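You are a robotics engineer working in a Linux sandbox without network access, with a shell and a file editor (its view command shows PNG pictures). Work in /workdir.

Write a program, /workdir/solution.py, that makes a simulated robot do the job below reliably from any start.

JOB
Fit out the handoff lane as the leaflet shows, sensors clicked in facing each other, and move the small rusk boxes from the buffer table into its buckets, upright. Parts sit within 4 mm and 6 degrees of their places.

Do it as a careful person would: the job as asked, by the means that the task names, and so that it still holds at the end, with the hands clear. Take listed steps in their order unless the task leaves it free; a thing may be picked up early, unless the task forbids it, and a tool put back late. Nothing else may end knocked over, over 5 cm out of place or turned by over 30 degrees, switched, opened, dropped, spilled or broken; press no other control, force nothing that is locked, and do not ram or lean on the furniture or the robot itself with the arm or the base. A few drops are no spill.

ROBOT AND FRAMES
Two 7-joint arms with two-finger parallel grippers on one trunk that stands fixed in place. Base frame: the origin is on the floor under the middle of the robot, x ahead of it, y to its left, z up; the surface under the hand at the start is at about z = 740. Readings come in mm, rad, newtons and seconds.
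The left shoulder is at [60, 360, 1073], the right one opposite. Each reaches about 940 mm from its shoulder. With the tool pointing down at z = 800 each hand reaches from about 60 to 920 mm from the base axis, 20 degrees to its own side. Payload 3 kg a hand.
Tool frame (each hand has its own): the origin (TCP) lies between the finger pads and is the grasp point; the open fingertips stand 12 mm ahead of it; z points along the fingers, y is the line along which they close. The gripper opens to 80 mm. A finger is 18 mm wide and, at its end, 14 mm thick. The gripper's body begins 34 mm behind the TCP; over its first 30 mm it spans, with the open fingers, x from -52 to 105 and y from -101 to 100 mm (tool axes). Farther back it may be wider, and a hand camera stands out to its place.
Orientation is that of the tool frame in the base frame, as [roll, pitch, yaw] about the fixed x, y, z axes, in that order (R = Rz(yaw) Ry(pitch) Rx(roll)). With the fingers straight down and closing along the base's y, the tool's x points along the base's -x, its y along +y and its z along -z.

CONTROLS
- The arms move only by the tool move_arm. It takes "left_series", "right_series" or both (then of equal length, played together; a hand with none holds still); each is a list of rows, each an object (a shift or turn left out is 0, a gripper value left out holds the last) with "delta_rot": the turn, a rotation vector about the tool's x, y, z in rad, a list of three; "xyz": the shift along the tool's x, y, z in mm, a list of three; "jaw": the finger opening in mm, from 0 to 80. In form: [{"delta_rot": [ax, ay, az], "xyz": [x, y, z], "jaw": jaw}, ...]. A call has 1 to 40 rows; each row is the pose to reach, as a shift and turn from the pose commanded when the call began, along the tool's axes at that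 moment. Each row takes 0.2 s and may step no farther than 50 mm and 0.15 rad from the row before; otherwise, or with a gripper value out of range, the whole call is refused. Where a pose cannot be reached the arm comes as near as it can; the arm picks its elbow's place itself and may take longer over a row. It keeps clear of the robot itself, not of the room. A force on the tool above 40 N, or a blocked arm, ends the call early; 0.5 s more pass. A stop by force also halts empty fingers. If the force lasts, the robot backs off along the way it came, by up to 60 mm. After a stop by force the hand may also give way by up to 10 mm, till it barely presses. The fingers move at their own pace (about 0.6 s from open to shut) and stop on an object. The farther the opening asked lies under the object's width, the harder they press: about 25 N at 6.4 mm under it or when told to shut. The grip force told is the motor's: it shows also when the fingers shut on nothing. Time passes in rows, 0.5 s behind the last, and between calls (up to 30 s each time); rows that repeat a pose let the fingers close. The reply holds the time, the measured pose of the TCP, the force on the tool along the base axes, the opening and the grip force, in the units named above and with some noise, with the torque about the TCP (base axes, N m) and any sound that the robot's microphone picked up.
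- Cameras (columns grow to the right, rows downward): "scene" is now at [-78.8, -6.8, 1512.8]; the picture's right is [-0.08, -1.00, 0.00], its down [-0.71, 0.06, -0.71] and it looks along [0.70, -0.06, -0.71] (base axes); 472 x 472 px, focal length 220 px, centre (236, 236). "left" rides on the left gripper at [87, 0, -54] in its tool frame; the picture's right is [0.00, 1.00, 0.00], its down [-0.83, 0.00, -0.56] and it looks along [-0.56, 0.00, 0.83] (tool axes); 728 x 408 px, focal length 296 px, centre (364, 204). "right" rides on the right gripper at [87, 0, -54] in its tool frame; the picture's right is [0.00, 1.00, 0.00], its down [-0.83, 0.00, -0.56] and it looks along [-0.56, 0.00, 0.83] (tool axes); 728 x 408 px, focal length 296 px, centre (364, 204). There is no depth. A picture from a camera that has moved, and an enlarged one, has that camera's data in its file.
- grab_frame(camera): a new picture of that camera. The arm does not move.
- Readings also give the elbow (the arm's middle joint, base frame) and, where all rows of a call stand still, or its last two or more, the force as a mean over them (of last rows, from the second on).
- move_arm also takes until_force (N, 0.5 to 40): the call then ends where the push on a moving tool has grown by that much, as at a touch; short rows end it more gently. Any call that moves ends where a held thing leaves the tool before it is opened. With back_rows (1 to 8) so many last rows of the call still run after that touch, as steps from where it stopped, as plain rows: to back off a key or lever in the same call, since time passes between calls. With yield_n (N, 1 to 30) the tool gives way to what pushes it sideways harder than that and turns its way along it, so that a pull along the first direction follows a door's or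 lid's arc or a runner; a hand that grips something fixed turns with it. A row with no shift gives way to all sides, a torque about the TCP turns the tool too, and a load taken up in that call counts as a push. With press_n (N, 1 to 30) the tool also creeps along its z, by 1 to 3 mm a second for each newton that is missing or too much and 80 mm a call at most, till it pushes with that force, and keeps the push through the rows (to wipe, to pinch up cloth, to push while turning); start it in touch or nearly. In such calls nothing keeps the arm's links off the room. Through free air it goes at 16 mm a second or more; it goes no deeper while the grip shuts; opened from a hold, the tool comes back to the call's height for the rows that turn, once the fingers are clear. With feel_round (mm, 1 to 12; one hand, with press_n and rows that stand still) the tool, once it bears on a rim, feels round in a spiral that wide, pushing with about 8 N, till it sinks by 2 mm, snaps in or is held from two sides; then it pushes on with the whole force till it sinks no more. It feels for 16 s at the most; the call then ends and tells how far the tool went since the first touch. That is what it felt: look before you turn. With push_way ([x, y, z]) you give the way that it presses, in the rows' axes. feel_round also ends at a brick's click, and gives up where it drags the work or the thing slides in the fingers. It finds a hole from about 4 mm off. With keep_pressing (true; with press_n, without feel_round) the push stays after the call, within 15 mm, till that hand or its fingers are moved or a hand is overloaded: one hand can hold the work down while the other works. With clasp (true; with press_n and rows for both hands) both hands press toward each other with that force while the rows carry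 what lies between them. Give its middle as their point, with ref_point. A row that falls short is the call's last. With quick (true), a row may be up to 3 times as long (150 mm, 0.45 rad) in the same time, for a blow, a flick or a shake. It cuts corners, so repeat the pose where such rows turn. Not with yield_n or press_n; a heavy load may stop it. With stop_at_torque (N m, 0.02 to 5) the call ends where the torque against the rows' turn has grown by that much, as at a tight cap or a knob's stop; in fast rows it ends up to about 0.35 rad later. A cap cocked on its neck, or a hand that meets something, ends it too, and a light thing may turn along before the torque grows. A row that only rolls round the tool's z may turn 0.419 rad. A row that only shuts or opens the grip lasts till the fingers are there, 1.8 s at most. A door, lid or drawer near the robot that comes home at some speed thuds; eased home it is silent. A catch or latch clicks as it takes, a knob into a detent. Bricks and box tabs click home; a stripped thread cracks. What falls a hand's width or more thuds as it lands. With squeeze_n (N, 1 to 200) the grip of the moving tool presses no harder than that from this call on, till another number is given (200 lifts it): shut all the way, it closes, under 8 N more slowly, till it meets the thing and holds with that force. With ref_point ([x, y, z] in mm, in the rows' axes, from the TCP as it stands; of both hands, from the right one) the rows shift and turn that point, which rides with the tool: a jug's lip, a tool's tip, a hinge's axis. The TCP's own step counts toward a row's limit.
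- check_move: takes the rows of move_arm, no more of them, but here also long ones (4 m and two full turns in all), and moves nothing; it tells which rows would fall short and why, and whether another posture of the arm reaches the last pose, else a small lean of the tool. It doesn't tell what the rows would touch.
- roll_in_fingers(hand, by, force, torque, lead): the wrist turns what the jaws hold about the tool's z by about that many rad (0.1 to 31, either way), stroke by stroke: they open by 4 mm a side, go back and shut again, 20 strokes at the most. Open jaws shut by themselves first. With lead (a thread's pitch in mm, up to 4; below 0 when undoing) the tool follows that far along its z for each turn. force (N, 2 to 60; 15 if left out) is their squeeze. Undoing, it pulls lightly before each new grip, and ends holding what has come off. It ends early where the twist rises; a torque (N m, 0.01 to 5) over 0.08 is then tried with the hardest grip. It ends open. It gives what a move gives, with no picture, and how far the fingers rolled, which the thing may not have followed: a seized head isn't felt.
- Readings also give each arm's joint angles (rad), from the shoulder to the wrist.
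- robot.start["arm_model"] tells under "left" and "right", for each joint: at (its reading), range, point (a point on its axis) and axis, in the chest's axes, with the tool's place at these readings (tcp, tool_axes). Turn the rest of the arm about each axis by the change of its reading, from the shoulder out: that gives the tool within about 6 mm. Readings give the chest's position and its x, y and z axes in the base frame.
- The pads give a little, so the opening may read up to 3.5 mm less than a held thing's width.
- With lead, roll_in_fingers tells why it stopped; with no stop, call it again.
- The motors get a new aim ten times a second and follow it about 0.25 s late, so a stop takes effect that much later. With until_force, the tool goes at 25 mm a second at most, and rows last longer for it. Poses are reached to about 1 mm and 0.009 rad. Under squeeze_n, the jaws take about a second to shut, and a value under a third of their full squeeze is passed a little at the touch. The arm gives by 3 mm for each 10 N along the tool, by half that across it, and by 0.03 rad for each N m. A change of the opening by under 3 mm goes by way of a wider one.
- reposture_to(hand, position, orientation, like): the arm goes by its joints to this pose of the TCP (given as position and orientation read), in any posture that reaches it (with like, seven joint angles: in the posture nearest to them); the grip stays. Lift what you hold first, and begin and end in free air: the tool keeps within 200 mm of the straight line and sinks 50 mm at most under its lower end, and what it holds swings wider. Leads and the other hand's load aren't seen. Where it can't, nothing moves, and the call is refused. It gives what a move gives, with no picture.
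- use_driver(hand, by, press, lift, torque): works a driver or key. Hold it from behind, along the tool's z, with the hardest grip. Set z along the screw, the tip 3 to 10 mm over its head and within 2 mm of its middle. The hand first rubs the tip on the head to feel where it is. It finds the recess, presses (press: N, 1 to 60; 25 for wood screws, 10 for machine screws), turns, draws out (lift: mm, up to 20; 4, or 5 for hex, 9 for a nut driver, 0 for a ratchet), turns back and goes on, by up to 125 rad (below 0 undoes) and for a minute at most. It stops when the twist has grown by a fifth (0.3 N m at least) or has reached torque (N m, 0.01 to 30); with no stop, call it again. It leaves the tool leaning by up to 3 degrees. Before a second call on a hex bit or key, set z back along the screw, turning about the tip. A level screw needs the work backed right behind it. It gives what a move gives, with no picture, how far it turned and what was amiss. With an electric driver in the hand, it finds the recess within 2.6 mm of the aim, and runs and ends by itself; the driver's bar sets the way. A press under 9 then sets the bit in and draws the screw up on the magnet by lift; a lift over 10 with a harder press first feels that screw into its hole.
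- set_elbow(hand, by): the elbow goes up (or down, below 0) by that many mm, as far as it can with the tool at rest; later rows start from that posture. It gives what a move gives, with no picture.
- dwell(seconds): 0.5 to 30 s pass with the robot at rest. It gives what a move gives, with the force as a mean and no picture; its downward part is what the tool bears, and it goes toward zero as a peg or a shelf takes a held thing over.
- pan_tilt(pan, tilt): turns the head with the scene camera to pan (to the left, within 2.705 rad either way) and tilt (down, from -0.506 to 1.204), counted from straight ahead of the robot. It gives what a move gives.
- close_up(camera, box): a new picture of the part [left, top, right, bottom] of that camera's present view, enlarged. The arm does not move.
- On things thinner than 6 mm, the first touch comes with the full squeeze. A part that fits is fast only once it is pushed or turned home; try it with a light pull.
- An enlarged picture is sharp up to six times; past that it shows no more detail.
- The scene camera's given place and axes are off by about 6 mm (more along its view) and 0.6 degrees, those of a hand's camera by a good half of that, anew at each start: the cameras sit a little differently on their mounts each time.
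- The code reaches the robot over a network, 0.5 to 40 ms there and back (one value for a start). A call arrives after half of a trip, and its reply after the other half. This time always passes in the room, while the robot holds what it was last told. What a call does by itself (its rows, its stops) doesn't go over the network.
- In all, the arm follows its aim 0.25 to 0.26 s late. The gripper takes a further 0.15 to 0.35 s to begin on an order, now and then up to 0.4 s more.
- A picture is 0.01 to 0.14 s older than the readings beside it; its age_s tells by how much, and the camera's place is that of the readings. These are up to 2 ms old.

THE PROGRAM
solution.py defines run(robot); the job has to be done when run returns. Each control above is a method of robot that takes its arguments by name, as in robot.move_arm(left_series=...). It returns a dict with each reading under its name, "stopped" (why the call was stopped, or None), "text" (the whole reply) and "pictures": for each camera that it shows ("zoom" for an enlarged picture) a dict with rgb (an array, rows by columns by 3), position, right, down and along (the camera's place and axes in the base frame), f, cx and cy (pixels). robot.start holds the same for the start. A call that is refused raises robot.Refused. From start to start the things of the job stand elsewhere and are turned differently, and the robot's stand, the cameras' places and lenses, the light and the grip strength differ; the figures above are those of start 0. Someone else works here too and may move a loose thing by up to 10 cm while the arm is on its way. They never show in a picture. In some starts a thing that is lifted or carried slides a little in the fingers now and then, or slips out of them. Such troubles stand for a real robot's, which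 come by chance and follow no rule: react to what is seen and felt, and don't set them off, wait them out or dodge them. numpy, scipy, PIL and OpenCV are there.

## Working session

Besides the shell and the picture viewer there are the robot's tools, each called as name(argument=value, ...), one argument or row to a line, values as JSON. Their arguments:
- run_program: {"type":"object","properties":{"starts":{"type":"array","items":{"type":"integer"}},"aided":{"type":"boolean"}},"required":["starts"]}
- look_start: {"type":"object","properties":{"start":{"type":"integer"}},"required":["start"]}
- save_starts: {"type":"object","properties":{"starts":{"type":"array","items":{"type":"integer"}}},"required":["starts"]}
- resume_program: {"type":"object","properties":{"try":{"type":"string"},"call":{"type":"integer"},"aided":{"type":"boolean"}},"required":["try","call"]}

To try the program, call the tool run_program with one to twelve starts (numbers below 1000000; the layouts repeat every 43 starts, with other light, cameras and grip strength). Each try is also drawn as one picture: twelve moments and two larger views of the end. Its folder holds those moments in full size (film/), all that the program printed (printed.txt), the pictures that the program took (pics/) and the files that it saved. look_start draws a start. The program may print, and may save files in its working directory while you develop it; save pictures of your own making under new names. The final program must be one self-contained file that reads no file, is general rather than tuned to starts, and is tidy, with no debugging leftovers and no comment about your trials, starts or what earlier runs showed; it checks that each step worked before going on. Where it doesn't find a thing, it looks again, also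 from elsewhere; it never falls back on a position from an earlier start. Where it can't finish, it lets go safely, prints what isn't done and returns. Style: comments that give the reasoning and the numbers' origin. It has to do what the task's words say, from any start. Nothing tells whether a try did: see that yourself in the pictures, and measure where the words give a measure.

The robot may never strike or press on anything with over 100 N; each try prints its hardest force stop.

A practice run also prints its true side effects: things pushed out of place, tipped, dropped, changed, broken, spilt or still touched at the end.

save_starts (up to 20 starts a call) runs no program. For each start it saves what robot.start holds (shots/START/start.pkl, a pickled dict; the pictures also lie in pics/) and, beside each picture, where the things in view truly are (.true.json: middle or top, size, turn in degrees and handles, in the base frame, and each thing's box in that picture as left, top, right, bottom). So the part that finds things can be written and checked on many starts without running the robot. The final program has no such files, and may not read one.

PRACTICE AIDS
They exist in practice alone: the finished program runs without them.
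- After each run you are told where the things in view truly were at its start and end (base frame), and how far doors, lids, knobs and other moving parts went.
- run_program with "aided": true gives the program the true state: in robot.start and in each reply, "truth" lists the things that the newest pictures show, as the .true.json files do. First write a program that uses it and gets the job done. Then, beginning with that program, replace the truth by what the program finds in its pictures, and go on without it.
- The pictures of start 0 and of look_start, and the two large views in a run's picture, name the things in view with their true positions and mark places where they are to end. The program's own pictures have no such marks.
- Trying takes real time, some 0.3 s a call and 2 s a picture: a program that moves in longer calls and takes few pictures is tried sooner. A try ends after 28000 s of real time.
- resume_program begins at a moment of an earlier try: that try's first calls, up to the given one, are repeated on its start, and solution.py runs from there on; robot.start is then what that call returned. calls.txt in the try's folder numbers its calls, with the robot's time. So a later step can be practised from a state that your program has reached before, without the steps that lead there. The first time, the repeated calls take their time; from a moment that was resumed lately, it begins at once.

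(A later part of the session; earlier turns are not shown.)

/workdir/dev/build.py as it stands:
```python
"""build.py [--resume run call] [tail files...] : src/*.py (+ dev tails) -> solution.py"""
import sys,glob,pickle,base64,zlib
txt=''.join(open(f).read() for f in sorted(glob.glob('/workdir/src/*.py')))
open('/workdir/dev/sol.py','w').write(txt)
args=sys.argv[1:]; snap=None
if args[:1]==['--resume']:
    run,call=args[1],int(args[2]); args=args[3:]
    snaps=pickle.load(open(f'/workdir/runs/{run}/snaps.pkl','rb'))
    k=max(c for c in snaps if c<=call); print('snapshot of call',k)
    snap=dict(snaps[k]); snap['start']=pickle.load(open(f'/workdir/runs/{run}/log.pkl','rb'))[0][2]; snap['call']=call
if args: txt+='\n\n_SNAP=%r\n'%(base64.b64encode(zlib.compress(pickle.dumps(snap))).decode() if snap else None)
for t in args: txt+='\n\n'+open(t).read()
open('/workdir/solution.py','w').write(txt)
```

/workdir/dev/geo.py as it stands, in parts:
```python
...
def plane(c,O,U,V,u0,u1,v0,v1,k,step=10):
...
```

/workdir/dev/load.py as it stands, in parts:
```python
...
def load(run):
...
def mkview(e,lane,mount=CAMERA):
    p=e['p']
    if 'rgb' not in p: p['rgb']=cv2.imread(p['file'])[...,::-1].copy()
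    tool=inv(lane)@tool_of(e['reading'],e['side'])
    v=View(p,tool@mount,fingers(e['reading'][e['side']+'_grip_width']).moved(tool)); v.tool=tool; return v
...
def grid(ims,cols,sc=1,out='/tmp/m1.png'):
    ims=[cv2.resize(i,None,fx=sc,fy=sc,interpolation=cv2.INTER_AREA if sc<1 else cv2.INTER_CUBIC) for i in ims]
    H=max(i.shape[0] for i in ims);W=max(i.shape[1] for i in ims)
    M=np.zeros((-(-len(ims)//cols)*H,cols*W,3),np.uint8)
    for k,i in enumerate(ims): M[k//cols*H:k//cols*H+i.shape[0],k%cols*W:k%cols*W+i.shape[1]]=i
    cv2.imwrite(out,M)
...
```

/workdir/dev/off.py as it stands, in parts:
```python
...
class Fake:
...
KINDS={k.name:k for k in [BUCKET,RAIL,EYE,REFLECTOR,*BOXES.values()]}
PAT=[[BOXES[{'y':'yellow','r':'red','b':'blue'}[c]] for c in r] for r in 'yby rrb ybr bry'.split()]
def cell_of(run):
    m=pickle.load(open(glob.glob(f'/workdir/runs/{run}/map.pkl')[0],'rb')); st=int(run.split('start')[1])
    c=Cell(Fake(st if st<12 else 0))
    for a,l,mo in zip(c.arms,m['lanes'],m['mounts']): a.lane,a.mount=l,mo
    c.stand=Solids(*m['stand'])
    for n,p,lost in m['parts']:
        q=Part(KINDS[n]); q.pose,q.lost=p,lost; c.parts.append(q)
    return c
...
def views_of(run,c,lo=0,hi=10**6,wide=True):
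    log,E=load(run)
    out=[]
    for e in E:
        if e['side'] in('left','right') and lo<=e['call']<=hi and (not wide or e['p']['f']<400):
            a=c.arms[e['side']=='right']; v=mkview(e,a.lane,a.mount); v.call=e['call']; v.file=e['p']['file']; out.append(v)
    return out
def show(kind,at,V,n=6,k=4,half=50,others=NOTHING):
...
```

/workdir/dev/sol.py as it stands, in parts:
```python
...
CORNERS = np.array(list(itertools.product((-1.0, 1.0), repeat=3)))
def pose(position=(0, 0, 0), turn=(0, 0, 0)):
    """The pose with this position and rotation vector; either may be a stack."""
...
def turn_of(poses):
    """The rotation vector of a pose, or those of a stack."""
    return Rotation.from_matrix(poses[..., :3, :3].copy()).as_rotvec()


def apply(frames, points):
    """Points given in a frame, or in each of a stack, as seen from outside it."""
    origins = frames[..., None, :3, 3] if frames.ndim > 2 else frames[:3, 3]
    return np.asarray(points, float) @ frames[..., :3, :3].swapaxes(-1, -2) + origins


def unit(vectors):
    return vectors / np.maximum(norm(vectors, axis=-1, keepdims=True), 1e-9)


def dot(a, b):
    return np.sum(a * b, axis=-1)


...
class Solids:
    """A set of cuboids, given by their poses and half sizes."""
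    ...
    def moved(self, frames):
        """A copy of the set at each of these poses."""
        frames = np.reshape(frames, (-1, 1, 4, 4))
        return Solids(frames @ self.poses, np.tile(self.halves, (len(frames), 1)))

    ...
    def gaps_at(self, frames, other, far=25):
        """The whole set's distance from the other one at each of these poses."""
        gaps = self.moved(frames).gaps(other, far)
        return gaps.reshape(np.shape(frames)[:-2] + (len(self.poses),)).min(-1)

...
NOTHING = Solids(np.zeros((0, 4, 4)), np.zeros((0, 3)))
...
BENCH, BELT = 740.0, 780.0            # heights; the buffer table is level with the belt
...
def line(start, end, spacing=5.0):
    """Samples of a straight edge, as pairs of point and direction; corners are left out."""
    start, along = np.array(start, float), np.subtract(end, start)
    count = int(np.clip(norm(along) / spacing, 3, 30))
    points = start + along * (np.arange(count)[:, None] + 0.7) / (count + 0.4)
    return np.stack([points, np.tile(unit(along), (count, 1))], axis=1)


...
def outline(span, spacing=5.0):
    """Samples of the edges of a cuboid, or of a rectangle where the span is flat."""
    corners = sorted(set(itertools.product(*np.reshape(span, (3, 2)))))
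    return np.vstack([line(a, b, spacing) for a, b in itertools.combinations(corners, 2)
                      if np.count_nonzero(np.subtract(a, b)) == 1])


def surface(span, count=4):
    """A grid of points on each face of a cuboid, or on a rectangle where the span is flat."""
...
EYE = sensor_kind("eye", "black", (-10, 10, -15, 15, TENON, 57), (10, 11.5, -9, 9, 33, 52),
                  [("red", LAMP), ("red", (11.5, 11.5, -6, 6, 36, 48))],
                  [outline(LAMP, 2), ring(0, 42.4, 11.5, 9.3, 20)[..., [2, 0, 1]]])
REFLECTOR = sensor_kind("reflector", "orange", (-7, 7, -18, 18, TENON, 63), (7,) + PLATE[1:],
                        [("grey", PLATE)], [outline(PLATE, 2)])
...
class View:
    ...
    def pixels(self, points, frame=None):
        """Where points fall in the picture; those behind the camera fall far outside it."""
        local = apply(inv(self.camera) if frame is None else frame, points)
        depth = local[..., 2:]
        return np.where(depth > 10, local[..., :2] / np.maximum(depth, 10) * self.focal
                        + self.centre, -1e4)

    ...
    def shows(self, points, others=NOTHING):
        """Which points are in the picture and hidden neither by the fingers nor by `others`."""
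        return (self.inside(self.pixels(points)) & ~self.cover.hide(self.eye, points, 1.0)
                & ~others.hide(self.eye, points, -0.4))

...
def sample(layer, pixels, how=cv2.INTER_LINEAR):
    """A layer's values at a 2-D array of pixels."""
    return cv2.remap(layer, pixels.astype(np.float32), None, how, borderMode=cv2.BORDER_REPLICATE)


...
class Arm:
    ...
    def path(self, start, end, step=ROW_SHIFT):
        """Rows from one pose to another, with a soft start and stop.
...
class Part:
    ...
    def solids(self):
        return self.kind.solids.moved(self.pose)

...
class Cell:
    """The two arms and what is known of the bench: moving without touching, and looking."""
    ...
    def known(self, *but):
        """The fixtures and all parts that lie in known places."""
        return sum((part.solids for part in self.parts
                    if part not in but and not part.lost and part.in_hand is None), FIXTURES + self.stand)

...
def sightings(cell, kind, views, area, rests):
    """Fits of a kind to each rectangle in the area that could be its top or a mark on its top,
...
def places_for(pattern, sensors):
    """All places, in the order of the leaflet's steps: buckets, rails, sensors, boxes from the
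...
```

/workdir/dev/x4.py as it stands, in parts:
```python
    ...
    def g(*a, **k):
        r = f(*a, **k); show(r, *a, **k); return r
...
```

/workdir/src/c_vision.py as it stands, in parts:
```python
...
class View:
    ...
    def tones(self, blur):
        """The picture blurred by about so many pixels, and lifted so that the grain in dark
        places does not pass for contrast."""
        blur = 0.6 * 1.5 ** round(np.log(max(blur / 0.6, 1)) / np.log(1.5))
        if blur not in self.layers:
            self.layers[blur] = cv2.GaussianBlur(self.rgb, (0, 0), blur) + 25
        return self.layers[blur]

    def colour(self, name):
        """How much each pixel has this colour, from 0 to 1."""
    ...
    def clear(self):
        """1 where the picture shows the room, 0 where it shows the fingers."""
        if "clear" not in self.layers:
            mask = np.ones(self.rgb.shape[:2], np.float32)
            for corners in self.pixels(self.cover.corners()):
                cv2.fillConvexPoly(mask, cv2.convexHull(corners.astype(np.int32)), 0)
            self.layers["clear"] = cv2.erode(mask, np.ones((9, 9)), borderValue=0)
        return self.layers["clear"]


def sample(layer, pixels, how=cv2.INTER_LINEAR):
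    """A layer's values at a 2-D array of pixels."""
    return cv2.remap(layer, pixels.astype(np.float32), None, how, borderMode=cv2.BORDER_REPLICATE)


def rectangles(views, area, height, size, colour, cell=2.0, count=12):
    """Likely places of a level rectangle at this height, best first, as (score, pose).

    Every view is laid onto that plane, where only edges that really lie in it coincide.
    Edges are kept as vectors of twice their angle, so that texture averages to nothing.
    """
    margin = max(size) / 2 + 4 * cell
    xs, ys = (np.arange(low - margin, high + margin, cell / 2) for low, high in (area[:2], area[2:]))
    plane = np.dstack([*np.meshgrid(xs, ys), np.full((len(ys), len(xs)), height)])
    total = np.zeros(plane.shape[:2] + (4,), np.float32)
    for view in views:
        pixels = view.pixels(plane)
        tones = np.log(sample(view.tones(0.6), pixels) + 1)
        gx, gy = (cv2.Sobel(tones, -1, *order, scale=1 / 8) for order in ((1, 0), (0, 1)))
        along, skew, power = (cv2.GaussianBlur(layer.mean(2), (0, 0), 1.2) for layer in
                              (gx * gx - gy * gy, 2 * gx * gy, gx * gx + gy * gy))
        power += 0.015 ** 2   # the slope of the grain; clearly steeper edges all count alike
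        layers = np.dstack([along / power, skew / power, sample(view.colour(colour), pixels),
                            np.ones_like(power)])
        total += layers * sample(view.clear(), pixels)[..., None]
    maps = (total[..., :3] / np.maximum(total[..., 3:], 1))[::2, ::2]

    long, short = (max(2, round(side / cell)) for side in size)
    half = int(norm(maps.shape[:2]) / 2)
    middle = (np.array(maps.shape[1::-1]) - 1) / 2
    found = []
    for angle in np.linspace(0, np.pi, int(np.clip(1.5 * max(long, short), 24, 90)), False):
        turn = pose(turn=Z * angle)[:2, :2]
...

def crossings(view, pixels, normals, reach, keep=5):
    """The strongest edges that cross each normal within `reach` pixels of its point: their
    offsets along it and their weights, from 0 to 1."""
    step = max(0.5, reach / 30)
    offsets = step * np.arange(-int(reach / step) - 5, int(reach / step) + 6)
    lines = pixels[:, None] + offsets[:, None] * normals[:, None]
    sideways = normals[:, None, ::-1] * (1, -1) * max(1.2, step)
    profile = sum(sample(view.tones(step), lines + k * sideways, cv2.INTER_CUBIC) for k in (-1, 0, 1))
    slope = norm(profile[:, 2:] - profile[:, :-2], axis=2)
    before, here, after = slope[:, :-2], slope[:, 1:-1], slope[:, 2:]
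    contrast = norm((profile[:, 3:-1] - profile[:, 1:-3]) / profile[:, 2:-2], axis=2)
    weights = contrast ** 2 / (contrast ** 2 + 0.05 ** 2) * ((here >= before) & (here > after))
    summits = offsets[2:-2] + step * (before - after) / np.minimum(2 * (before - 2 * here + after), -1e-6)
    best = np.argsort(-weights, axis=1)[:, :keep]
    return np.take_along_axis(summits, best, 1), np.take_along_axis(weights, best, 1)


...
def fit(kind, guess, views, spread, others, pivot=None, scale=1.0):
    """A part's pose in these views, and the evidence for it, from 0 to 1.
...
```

View /tmp/m1.png

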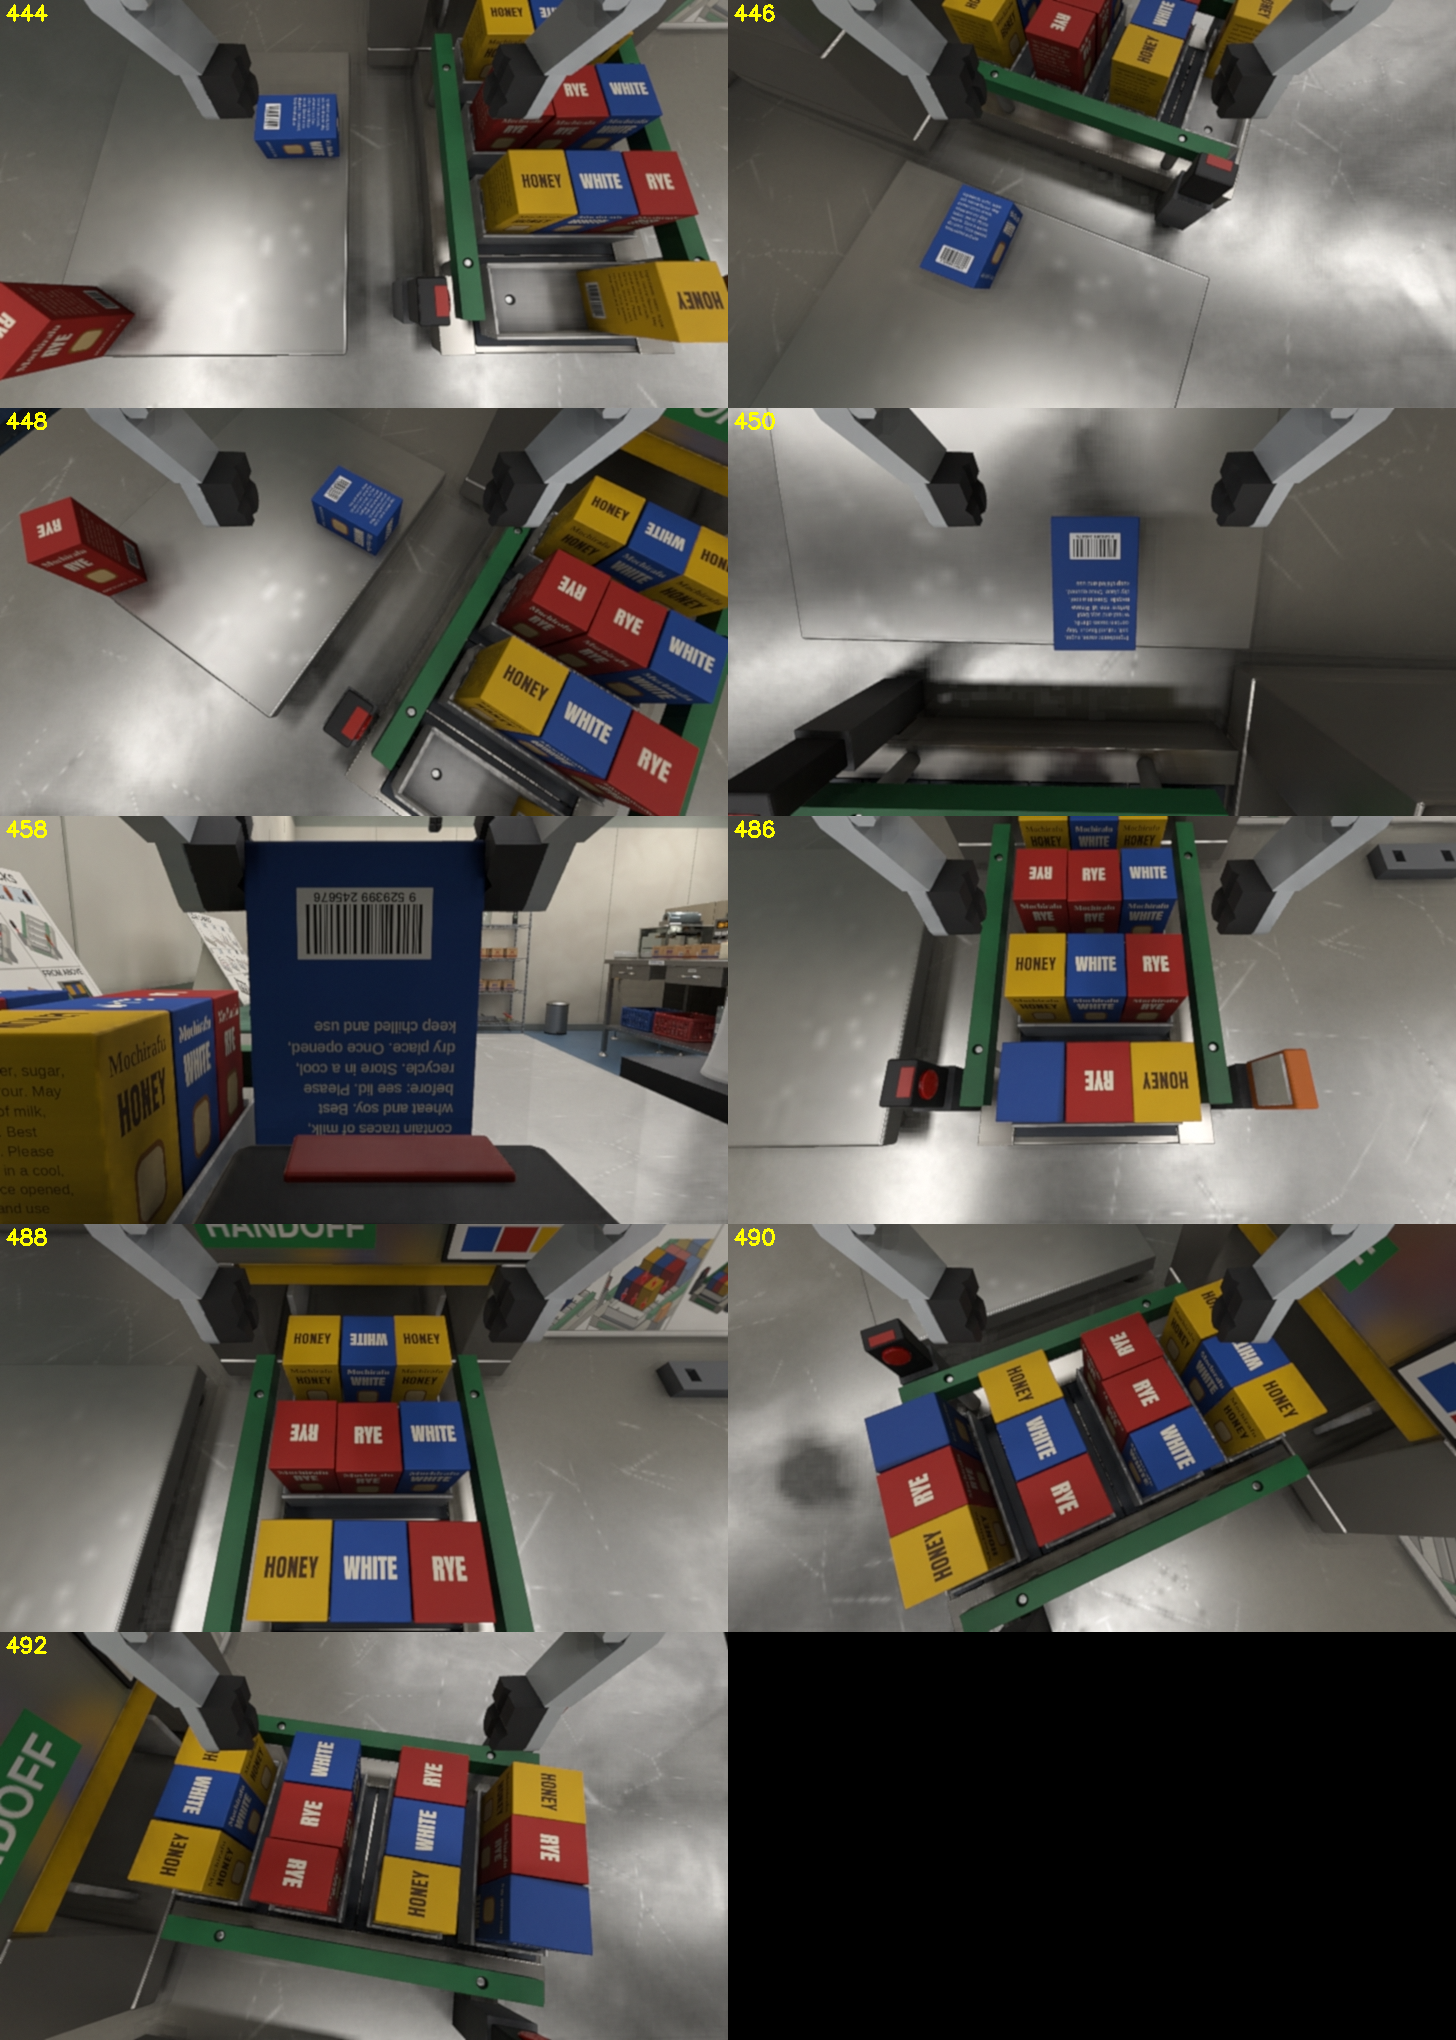

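```bash
cd /workdir && cat > dev/tex.py <<'E'
from off import *
run='016_start0'; c=cell_of(run); V=views_of(run,c,60,66)+views_of(run,c,250,440)
ims=[]
log,E=load(run)
best={}
for e in E:
    for k,n in e['note'].items():
        name,guess,at,ev,cam=n
        if 'box' not in name or ev<0.6: continue
        a=c.arms[e['side']=='right']; v=mkview(e,a.lane,a.mount)
        for face,(o,u,w,nn) in dict(front=((24,0,37.5),Y,Z,X),back=((-24,0,37.5),-Y,Z,-X),side=((0,20,37.5),-X,Z,Y),side2=((0,-20,37.5),X,Z,-Y),top=((0,0,75),Y,X,Z)).items():
            P=apply(at,np.array(o,float)); d=v.eye-P; q=(at[:3,:3]@nn)@unit(d)
            uu,ww=np.meshgrid(np.arange(-30,30,.25),np.arange(40,-40,-.25)); pts=apply(at,np.array(o)+uu[...,None]*u+ww[...,None]*w)
            sub=pts[40:-40:20,50:-50:20].reshape(-1,3); vis=v.shows(sub).mean()
            s=q*vis**3*v.focal/norm(d)
            if s>best.get((name,face),(0,))[0]: best[name,face]=(s,sample(v.rgb,v.pixels(pts)))
for k in sorted(best):
    im=best[k][1][...,::-1].clip(0,255).astype(np.uint8).copy()
    for z in range(0,76,10): cv2.putText(im,str(z),(0,int((40-(z-37.5))*4)+4),0,.35,(0,255,0),1); cv2.line(im,(16,int((40-(z-37.5))*4)),(30,int((40-(z-37.5))*4)),(0,255,0))
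    for x in range(-20,21,10): cv2.line(im,(120+4*x,0),(120+4*x,10),(0,255,0))
    ims.append(im)
grid(ims,5)
E
python dev/tex.py
```

```text
(no output)
```

View /tmp/m1.png

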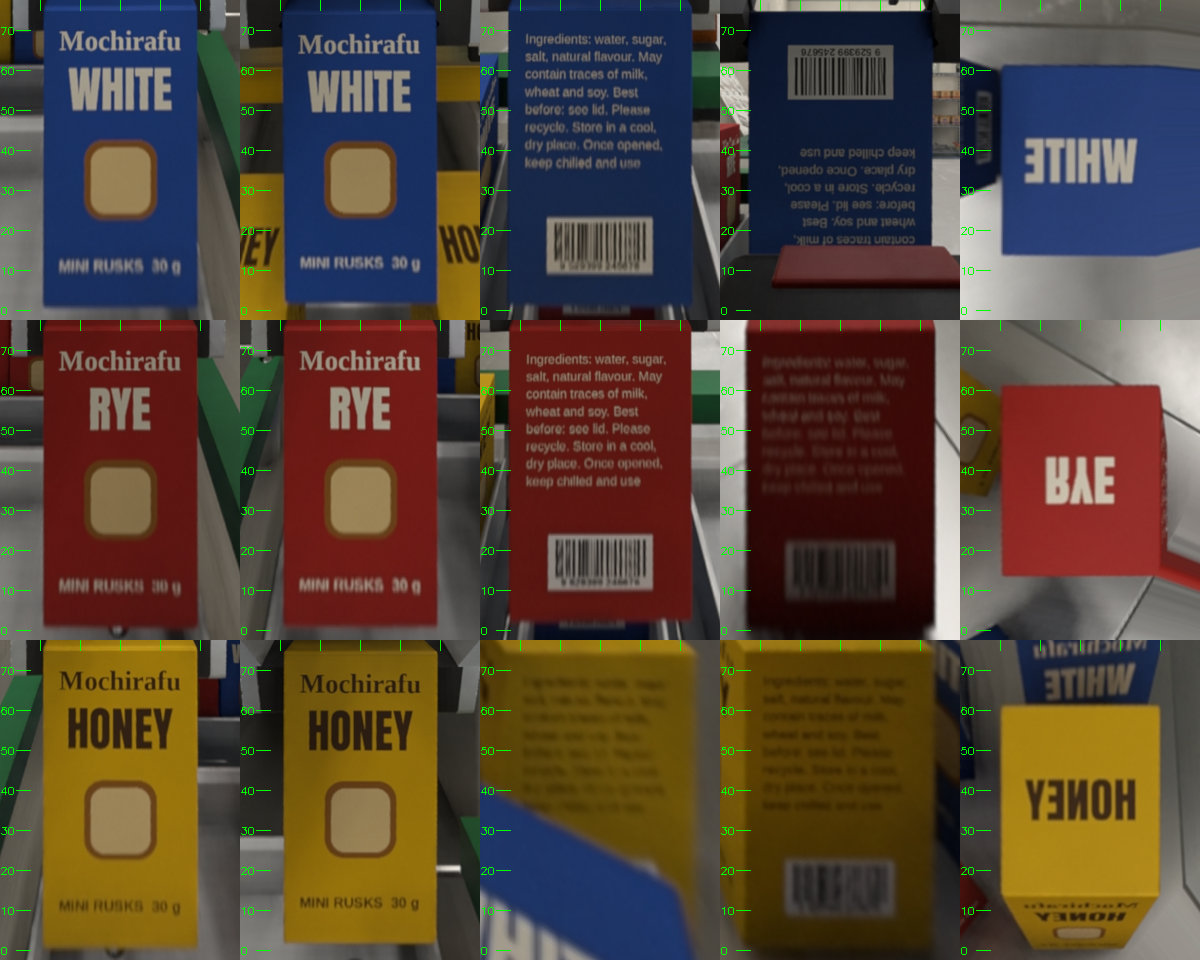

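```bash
cd /workdir && cp -r src src_v16 && python - <<'E'
import re
p='src/c_vision.py'; s=open(p).read()
s=s.replace('''def rectangles(views, area, height, size, colour, cell=2.0, count=12):
    """Likely places of a level rectangle at this height, best first, as (score, pose).

    Every view is laid onto that plane, where only edges that really lie in it coincide.
    Edges are kept as vectors of twice their angle, so that texture averages to nothing.
    """
''','''def edge_field(tones, blur):
    """The edges in a picture as vectors of twice their normal's angle, so that texture averages
    to nothing. All that are clearly steeper than the grain (0.015 a pixel) have length 1."""
    gx, gy = (cv2.Sobel(np.log(tones + 1), -1, *order, scale=1 / 8) for order in ((1, 0), (0, 1)))
    along, skew, power = (cv2.GaussianBlur(layer.mean(2), (0, 0), blur)
                          for layer in (gx * gx - gy * gy, 2 * gx * gy, gx * gx + gy * gy))
    return np.dstack([along, skew]) / (power[..., None] + 0.015 ** 2)


def rectangles(views, area, height, size, colour, cell=2.0, count=12):
    """Likely places of a level rectangle at this height, best first, as (score, pose).

    Every view is laid onto that plane, where only edges that really lie in it coincide.
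    """
''')
s=s.replace('''        tones = np.log(sample(view.tones(0.6), pixels) + 1)
        gx, gy = (cv2.Sobel(tones, -1, *order, scale=1 / 8) for order in ((1, 0), (0, 1)))
        along, skew, power = (cv2.GaussianBlur(layer.mean(2), (0, 0), 1.2) for layer in
                              (gx * gx - gy * gy, 2 * gx * gy, gx * gx + gy * gy))
        power += 0.015 ** 2   # the slope of the grain; clearly steeper edges all count alike
        layers = np.dstack([along / power, skew / power, sample(view.colour(colour), pixels),
                            np.ones_like(power)])
''','''        layers = np.dstack([edge_field(sample(view.tones(0.6), pixels), 1.2),
                            sample(view.colour(colour), pixels), np.ones(plane.shape[:2])])
''')
s=s.replace('''def sample(layer, pixels, how=cv2.INTER_LINEAR):''','''    def edginess(self, points, directions):
        """How well edges through these points and along these directions show, up to 1."""
        if "edges" not in self.layers:
            self.layers["edges"] = edge_field(self.tones(0.6), 1.3) * self.clear()[..., None]
        pixels = self.pixels(points)
        u, v = np.moveaxis(unit(self.pixels(points + directions) - pixels), -1, 0)
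        field = sample(self.layers["edges"], pixels)
        return np.maximum(field[..., 0] * (v * v - u * u) - field[..., 1] * 2 * u * v, 0)

    def segments(self, channel):
        """The straight edges in one colour channel, as the lines of sight to their two ends."""
        grey = cv2.normalize(np.log(self.tones(0.6)[..., channel]), None, 0, 255, cv2.NORM_MINMAX, cv2.CV_8U)
        ends = cv2.createLineSegmentDetector().detect(grey)[0].reshape(-1, 2, 2)
        ends = ends[(norm(ends[:, 0] - ends[:, 1], axis=1) > 10) & sample(self.clear(), ends).any(1)]
        rays = np.dstack([(ends - self.centre) / self.focal, np.ones(ends.shape[:2])])
        return rays @ self.camera[:3, :3].T


def sample(layer, pixels, how=cv2.INTER_LINEAR):''').replace('''        return self.layers["clear"]


    def edginess''','''        return self.layers["clear"]

    def edginess''')
s=s.replace('''def crossings(view''','''def strange_edges(views, known, count=400):
    """Straight edges over the bench that belong to nothing known, as pairs of ends, best first.

    Any two segments in two views span an edge; the other views tell which of these are real.
    Every colour here stands out against steel in the red or the blue channel.
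    """
    edges = []
    for channel in (0, 2):
        seen = [(view.eye, view.segments(channel)) for view in views]
        for (eye, rays), (other_eye, other_rays) in itertools.permutations(seen, 2):
            normals, other_normals = (unit(np.cross(r[:, 0], r[:, 1])) for r in (rays, other_rays))
            i, j = np.nonzero(abs(normals @ other_normals.T) < 0.99)   # flatter cuts are unsure
            depths = (other_normals[j] @ (other_eye - eye))[:, None] / dot(rays[i], other_normals[j, None])
            ends = eye + rays[i] * depths[..., None]
            # Seen from the other camera, the edge's middle must lie between that segment's ends.
            sides = np.cross(other_rays[j], (ends.mean(1) - other_eye)[:, None])
            edges.append(ends[(dot(sides[:, 0], sides[:, 1]) < 0)
                              & ((ends[..., 2] > BENCH + 3) & (ends[..., 2] < BELT + 170)).all(1)])
    edges = np.vstack(edges)
    along = edges[:, 1] - edges[:, 0]
    points = edges[:, :1] + np.linspace(0.1, 0.9, 8)[:, None] * along[:, None]
    support = np.mean([view.edginess(points, unit(along)[:, None]) for view in views], axis=(0, 2))
    order = np.argsort(-support * np.minimum(norm(along, axis=1), 50) ** 0.25)[:10 * count]
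    gaps = Solids(pose(), (0, 0, 0)).gaps_at(pose(points[order, ::3]), known, 5)
    return edges[order[(gaps.min(1) > -3) & (gaps.max(1) > 4)][:count]]


def tumbled(kind, views, edges, known, count=6):
    """Likely poses of a part that lies any way up, best first; they tell only how its core lies.

    Each edge is tried as each edge of the core, from either end and rolled in steps of 15
    degrees. The best of those poses are then shaken into better ones.
    """
    halves = kind.core.halves[0]
    outlines = outline(np.c_[-halves, halves].ravel(), max(halves) / 4)
    outward = np.sign(outlines[:, 0]) * (1 - abs(outlines[:, 1]))

    def scores(poses):
        points, along = apply(poses, outlines[:, 0]), outlines[:, 1] @ poses[:, :3, :3].swapaxes(1, 2)
        inside = apply(poses, CORNERS * halves * 0.6)
        edginess = paint = 0.0
        for view in views:
            eyes = (view.eye - poses[:, None, :3, 3]) @ poses[:, :3, :3]
            facing = ((eyes - outlines[:, 0]) * outward > 0).any(2)
            edginess += (view.edginess(points, along) * facing).sum(1) / (facing.sum(1) + 1)
            paint += sample(view.colour(kind.patches[0][0]), view.pixels(inside)).mean(1)
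        return edginess * paint

    def best(poses, count):
        rated = np.concatenate([scores(poses[k:k + 4000]) for k in range(0, len(poses), 4000)])
        poses = poses[np.argsort(-rated)[:20 * count]]
        return poses[Solids(pose(), halves - 3).gaps_at(poses, known, 1) > -1][:count]

    edges = np.vstack([edges, edges[:, ::-1]])
    along = edges[:, 1] - edges[:, 0]
    frames = pose(edges[:, 0], np.outer(np.arctan2(along[:, 1], along[:, 0]), Z)) @ pose(
        turn=np.outer(-np.arcsin(unit(along)[:, 2]), Y))
    rolls = pose(turn=np.outer(np.radians(np.arange(0, 360, 15)), X))
    poses = []
    for order in itertools.permutations(range(3)):
        lay = pose(halves[list(order)])
        lay[:3, :3] = np.eye(3)[list(order)]
        lay[:3, :3] *= np.linalg.det(lay)
        fitting = abs(norm(along, axis=1) / halves[order[0]] - 1.3) < 0.9   # 20 to 110 % of that edge
        poses.append((frames[fitting, None] @ rolls @ lay).reshape(-1, 4, 4))
    poses = best(np.vstack(poses), 200) if sum(map(len, poses)) else []
    random, found = np.random.default_rng(0), []
    while len(poses) and len(found) < count:
        near = norm(poses[:, :3, 3] - poses[0, :3, 3], axis=1) < 0.25 * max(halves)
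        group, poses = poses[near][:10], poses[~near]
        for shift in (3, 2, 1.5, 1):
            shakes = pose(random.normal(0, shift, (60, 3)), random.normal(0, shift, (60, 3)) / norm(halves - np.diag(halves), axis=1))
            group = best(np.vstack([group, (group[:, None] @ shakes).reshape(-1, 4, 4)]), 10)
        found.append(group[0] @ pose(-kind.middle))
    return found


def crossings(view''')
open(p,'w').write(s)
E
python dev/build.py dev/rec.py dev/x4.py; cat > dev/tum.py <<'E'
from off import *
def cell_at(run,call):
    snaps=pickle.load(open(f'/workdir/runs/{run}/snaps.pkl','rb')); m=snaps[max(k for k in snaps if k<=call)]
    c=Cell(Fake(0)); places={p.name:p for p in places_for(PAT,(EYE,REFLECTOR))}
    for a,l,mo in zip(c.arms,m['lanes'],m['mounts']): a.lane,a.mount=l,mo
    c.stand=Solids(*m['stand']); c.places=list(places.values())
    for n,p,lost,pl in m['parts']:
        q=Part(KINDS[n]); q.pose,q.lost,q.place=p,lost,places.get(pl); c.parts.append(q)
    return c
if __name__=='__main__':
  ims=[]
  for run,call,lo,hi in [('016_start1',175,176,182),('016_start8',232,233,238),('016_start8',92,93,101),('016_start0',442,443,448),('016_start0',133,134,140),('016_start0',167,168,174),('016_start4',80,48,55)]:
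    c=cell_at(run,call); V=views_of(run,c,lo,hi); t0=time.time(); known=c.known()
    ed=strange_edges(V,known); print(run,call,len(V),len(ed),'%.1f'%(time.time()-t0))
    for p in c.parts:
        if p.lost:
            t0=time.time(); gs=tumbled(p.kind,V,ed,known); t1=time.time()
            fits=[max((fit(p.kind,g@pose(p.kind.middle,np.pi*np.array(a))@pose(-p.kind.middle),V,(1.5,1.5,1.5,.03,.03,.03),known) for a in (0*X,X,Y,Z)),key=lambda f:f[1]) for g in gs]
            print('  ',p.kind.name,'%.1f %.1f'%(t1-t0,time.time()-t1),[('%.2f'%e,apply(a,p.kind.middle).round().tolist()) for a,e in fits])
            a=max(fits,key=lambda f:f[1])[0]
            row=show(p.kind,a,V,n=3,k=2,half=100); ims+=row+[np.zeros_like(row[0])]*(3-len(row))
  grid(ims,6,0.6)
E
python dev/tum.py
```

```text
016_start1 175 3 400 1.0
   rail 2.2 5.7 [('0.81', [7.0, -109.0, 792.0]), ('0.63', [-30.0, -107.0, 805.0]), ('0.51', [38.0, -111.0, 788.0]), ('0.57', [-85.0, -105.0, 824.0])]
016_start8 232 3 400 1.3
   eye 3.2 4.5 [('0.00', [-205.0, 136.0, 750.0]), ('0.00', [-205.0, 136.0, 750.0]), ('0.00', [-205.0, 136.0, 750.0]), ('0.00', [-205.0, 136.0, 750.0]), ('0.00', [-204.0, 136.0, 755.0]), ('0.47', [-204.0, 136.0, 751.0])]
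016_start8 92 3 400 1.8
   bucket 5.9 4.6 [('0.65', [134.0, -246.0, 756.0]), ('0.47', [133.0, -246.0, 759.0]), ('0.38', [131.0, -244.0, 788.0])]
016_start0 442 3 400 1.2
   blue box 6.9 4.9 [('0.75', [47.0, 228.0, 800.0]), ('0.35', [48.0, 217.0, 798.0]), ('0.38', [53.0, 216.0, 805.0]), ('0.61', [46.0, 227.0, 802.0]), ('0.62', [46.0, 228.0, 800.0]), ('0.41', [39.0, 222.0, 830.0])]
016_start0 133 3 400 0.9
   bucket 5.4 3.6 [('0.69', [-17.0, -265.0, 756.0]), ('0.52', [-20.0, -265.0, 769.0]), ('0.63', [-18.0, -265.0, 760.0])]
016_start0 167 3 400 0.6
   rail 3.3 5.0 [('0.85', [-46.0, -296.0, 749.0]), ('0.54', [-92.0, -297.0, 749.0]), ('0.36', [-18.0, -429.0, 767.0]), ('0.45', [-11.0, -292.0, 753.0])]
016_start4 80 4 400 1.2
   eye 4.2 5.6 [('0.00', [58.0, -59.0, 801.0]), ('0.00', [59.0, -49.0, 794.0]), ('0.00', [58.0, -56.0, 802.0]), ('0.20', [69.0, -64.0, 791.0]), ('0.21', [68.0, -63.0, 793.0]), ('0.23', [63.0, -49.0, 792.0])]
```

View /tmp/m1.png

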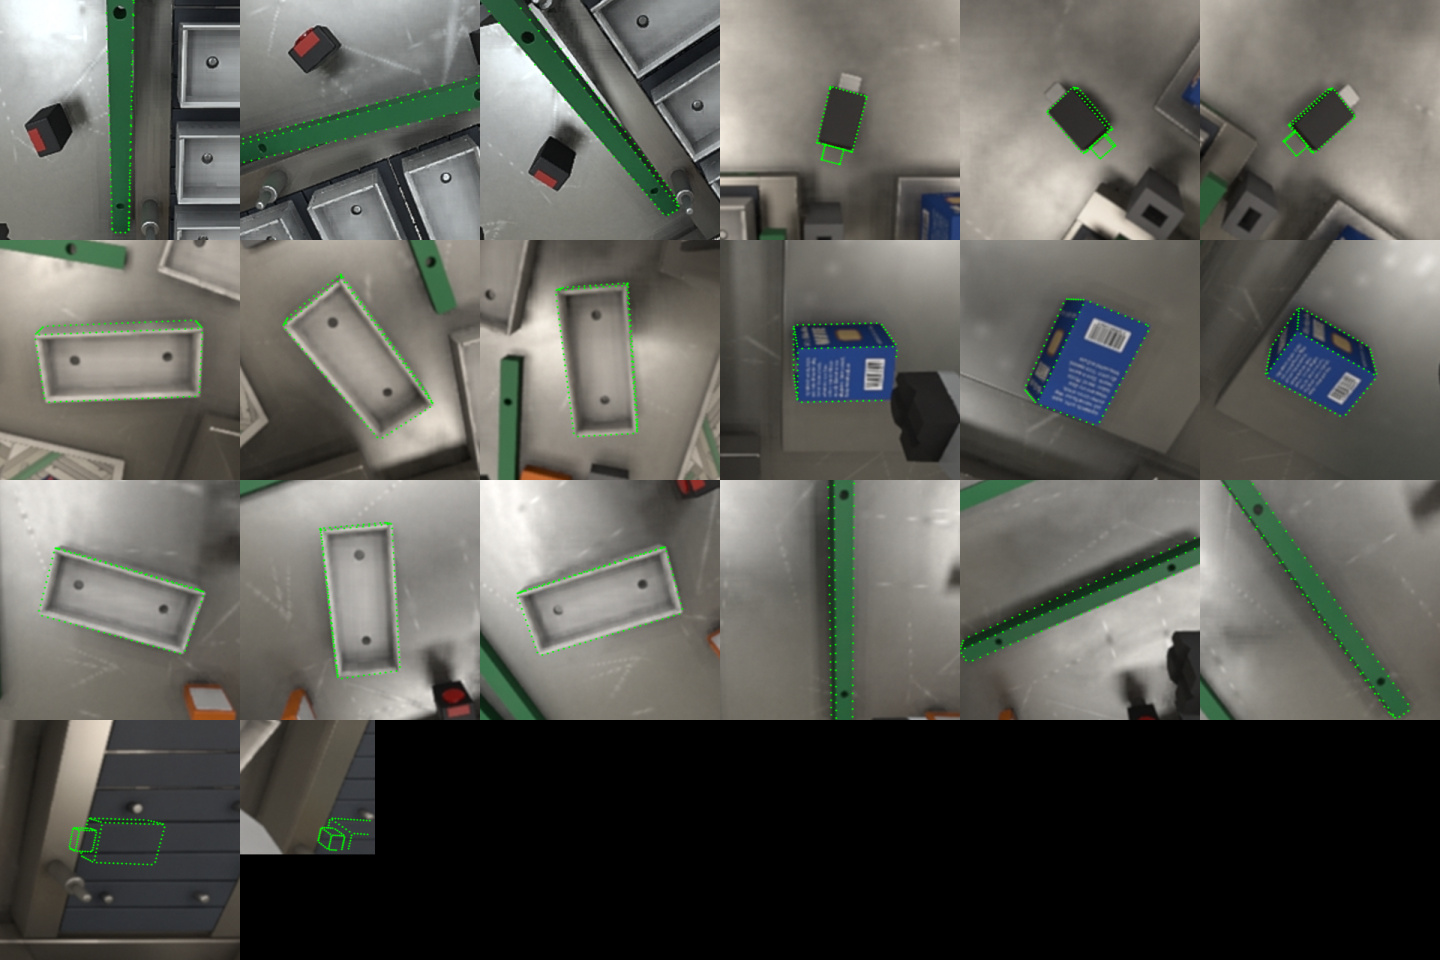

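```bash
cd /workdir && cat > dev/t1.py <<'E'
from tum import *
c=cell_at('016_start4',80); V=views_of('016_start4',c,48,73); known=c.known()
for z in (740,744,748):
  for yaw in (-np.pi/2,):
    at,ev=fit(EYE,pose((165,-380,z),Z*yaw),V,(3,3,3,.01,.01,.05),NOTHING); print(z,at[:3,3],turn_of(at),ev, EYE.solids.gaps_at(at,known,1))
print(sightings(c,EYE,V[:4],(100,260,-460,-300),EYE.rests[:1])[:3])
grid(show(EYE,at,V,n=6,k=5,half=45),3)
E
python dev/t1.py
```

```text
740 [ 165.51 -380.42  745.38] [ 0.   -0.01 -1.58] 0.59038466 0.5095673571284891
744 [ 165.45 -380.47  745.45] [-0.   -0.01 -1.58] 0.59109706 0.4375384872929189
748 [ 165.51 -380.41  745.48] [ 0.   -0.01 -1.59] 0.58992034 0.4700810350052116
[]
```

View /tmp/m1.png

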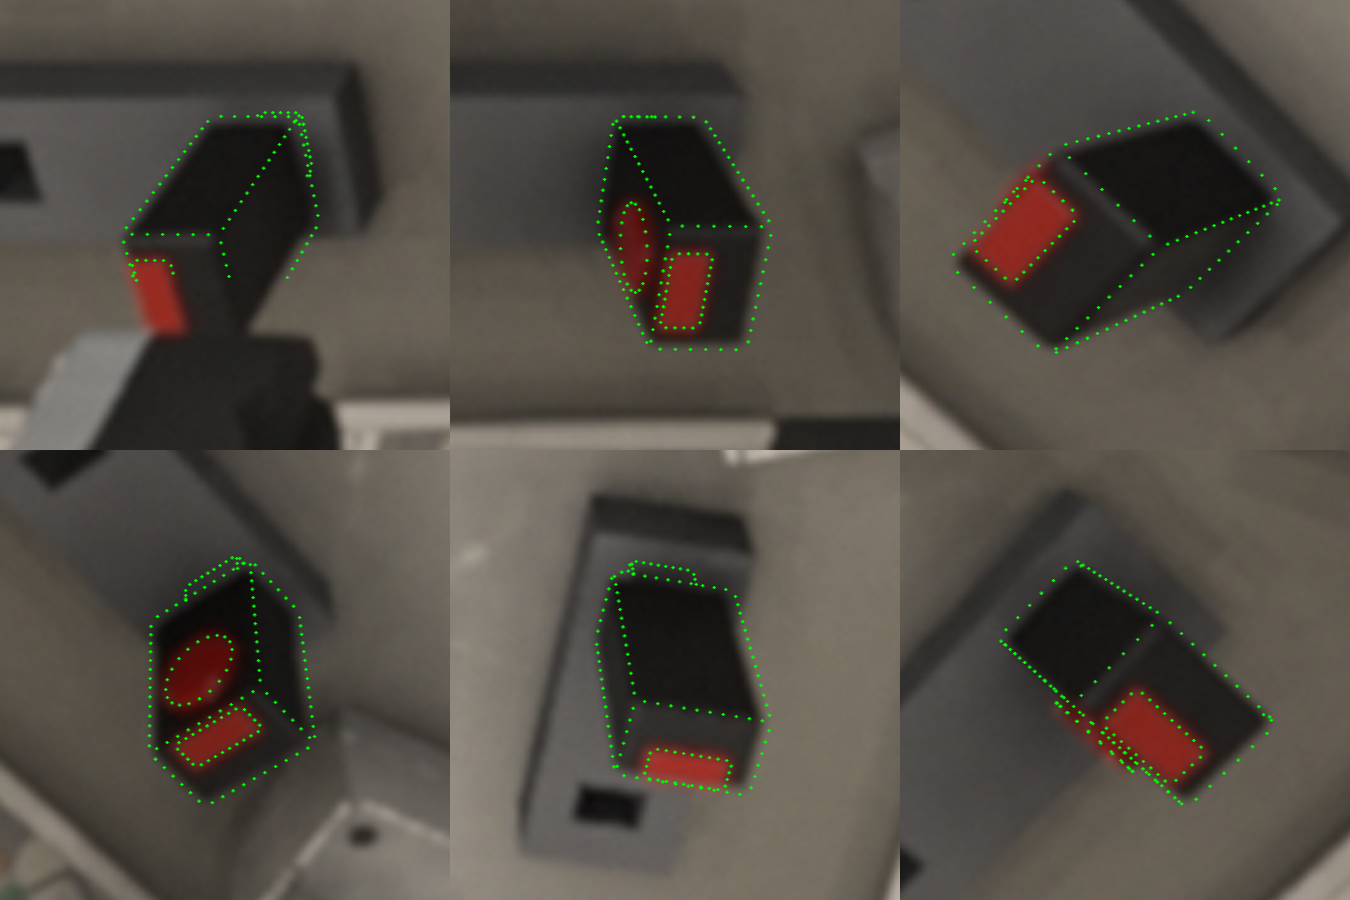

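```bash
cd /workdir && cat > dev/t2.py <<'E'
from tum import *
P=dict(top=(-8,8,-14,14,75,75),bottom=(-8,8,-14,14,0,0),name=(24,24,-14,14,51,61),band=(24,24,-14,14,15,22),code=(-20,20,20,20,11,21),text=(-20,20,20,20,54,64),gap=(-20,20,20,20,26,33),text2=(-20,20,20,20,42,49))
res={}
def use(name,at,v,others):
    kind=KINDS[name]
    for k,span in P.items():
        for tw in kind.twins:
            pts=apply(at@tw,surface(span,8)); vis=v.shows(pts,others+kind.solids.moved(at))
            if vis.mean()>0.9:
                px=v.pixels(pts[vis]); area=cv2.contourArea(cv2.convexHull(px.astype(np.float32)))
                ink=norm(np.log(sample(v.tones(0.6),px[None])[0]).std(0))
                res.setdefault((k,name,int(np.digitize(area,(30,100,400)))),[]).append(ink)
for run in sorted(glob.glob('runs/01[12]_start*')):
    run=run.split('/')[1]
    if not os.path.exists(f'runs/{run}/map.pkl'): continue
    c=cell_of(run); V=views_of(run,c,56,100)
    for p in c.parts:
        if 'box' in p.kind.name and not p.lost:
            for v in V[-3:]: use(p.kind.name,p.pose,v,c.known(p))
for run in ('016_start0',):
    c=cell_of(run); log,E=load(run)
    for e in E:
        for k,n in e['note'].items():
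            if 'box' in n[0] and n[3]>0.6 and e['call']<440:
                c=cell_at(run,e['call']); a=c.arms[e['side']=='right']; 
                use(n[0],n[2],mkview(e,a.lane,a.mount),c.known(*[p for p in c.parts if not p.place]))
for k in sorted(res): print(k,len(res[k]),np.percentile(res[k],(0,10,50,90,100)))
E
python dev/t2.py | awk '{print}' | grep -v ", 0)" 
```

```text
('band', 'blue box', 1) 62 [0.06 0.1  0.15 0.24 0.59]
('band', 'blue box', 2) 11 [0.02 0.1  0.13 0.35 0.73]
('band', 'blue box', 3) 4 [0.01 0.01 0.02 0.03 0.03]
('band', 'red box', 1) 56 [0.05 0.07 0.13 0.23 0.36]
('band', 'red box', 2) 7 [0.05 0.06 0.07 0.36 0.73]
('band', 'red box', 3) 4 [0.02 0.02 0.02 0.02 0.02]
('band', 'yellow box', 1) 56 [0.06 0.07 0.11 0.18 0.58]
('band', 'yellow box', 2) 13 [0.05 0.06 0.1  0.56 0.63]
('band', 'yellow box', 3) 7 [0.03 0.03 0.03 0.03 0.04]
('code', 'blue box', 1) 27 [0.15 0.21 0.31 0.41 0.49]
('code', 'blue box', 2) 43 [0.26 0.34 0.43 0.51 0.57]
('code', 'blue box', 3) 3 [0.56 0.57 0.62 0.62 0.62]
('code', 'red box', 1) 48 [0.17 0.22 0.39 0.51 0.54]
('code', 'red box', 2) 28 [0.33 0.39 0.51 0.58 0.63]
('code', 'red box', 3) 6 [0.5  0.54 0.66 0.7  0.71]
('code', 'yellow box', 1) 56 [0.16 0.19 0.27 0.36 0.44]
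('code', 'yellow box', 2) 27 [0.28 0.32 0.4  0.48 0.5 ]
('code', 'yellow box', 3) 2 [0.48 0.48 0.48 0.49 0.49]
('gap', 'blue box', 1) 39 [0.05 0.06 0.09 0.13 0.3 ]
('gap', 'blue box', 2) 29 [0.04 0.04 0.07 0.1  0.12]
('gap', 'blue box', 3) 3 [0.02 0.02 0.02 0.05 0.05]
('gap', 'red box', 1) 57 [0.05 0.06 0.11 0.17 0.29]
('gap', 'red box', 2) 19 [0.03 0.04 0.07 0.15 0.52]
('gap', 'red box', 3) 6 [0.02 0.02 0.03 0.37 0.71]
('gap', 'yellow box', 1) 59 [0.06 0.08 0.12 0.17 0.26]
('gap', 'yellow box', 2) 23 [0.03 0.05 0.08 0.54 0.69]
('gap', 'yellow box', 3) 1 [0.04 0.04 0.04 0.04 0.04]
('name', 'blue box', 1) 13 [0.13 0.17 0.22 0.31 0.33]
('name', 'blue box', 2) 60 [0.15 0.17 0.23 0.3  0.34]
('name', 'blue box', 3) 14 [0.24 0.26 0.34 0.52 0.6 ]
('name', 'red box', 1) 38 [0.17 0.26 0.45 0.56 0.6 ]
('name', 'red box', 2) 48 [0.38 0.46 0.58 0.64 0.67]
('name', 'red box', 3) 8 [0.6  0.61 0.67 0.75 0.75]
('name', 'yellow box', 1) 34 [0.07 0.11 0.16 0.24 0.33]
('name', 'yellow box', 2) 63 [0.18 0.21 0.27 0.37 0.41]
('name', 'yellow box', 3) 16 [0.27 0.29 0.39 0.56 0.56]
('text', 'blue box', 1) 17 [0.08 0.09 0.13 0.17 0.19]
('text', 'blue box', 2) 50 [0.07 0.11 0.14 0.22 0.25]
('text', 'blue box', 3) 6 [0.15 0.16 0.24 0.47 0.47]
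('text', 'red box', 1) 26 [0.1  0.11 0.15 0.23 0.25]
('text', 'red box', 2) 63 [0.08 0.11 0.16 0.22 0.31]
('text', 'red box', 3) 10 [0.2  0.21 0.29 0.5  0.52]
('text', 'yellow box', 1) 34 [0.08 0.09 0.13 0.23 0.67]
('text', 'yellow box', 2) 64 [0.04 0.06 0.09 0.13 0.18]
('text', 'yellow box', 3) 4 [0.08 0.09 0.1  0.12 0.13]
('text2', 'blue box', 1) 30 [0.06 0.1  0.15 0.19 0.22]
('text2', 'blue box', 2) 40 [0.08 0.11 0.15 0.2  0.27]
('text2', 'blue box', 3) 3 [0.22 0.25 0.38 0.38 0.39]
('text2', 'red box', 1) 52 [0.07 0.11 0.15 0.2  0.25]
('text2', 'red box', 2) 34 [0.11 0.13 0.18 0.24 0.49]
('text2', 'red box', 3) 6 [0.22 0.22 0.39 0.42 0.43]
('text2', 'yellow box', 1) 58 [0.05 0.08 0.1  0.17 0.22]
('text2', 'yellow box', 2) 34 [0.04 0.06 0.1  0.13 0.27]
('text2', 'yellow box', 3) 3 [0.08 0.08 0.09 0.27 0.32]
('top', 'blue box', 2) 16 [0.33 0.33 0.41 0.54 0.54]
('top', 'blue box', 3) 198 [0.41 0.47 0.53 0.57 0.59]
('top', 'red box', 2) 44 [0.53 0.56 0.62 0.66 0.67]
('top', 'red box', 3) 248 [0.49 0.56 0.61 0.66 0.7 ]
('top', 'yellow box', 2) 38 [0.28 0.29 0.35 0.46 0.47]
('top', 'yellow box', 3) 230 [0.25 0.31 0.4  0.47 0.55]
```

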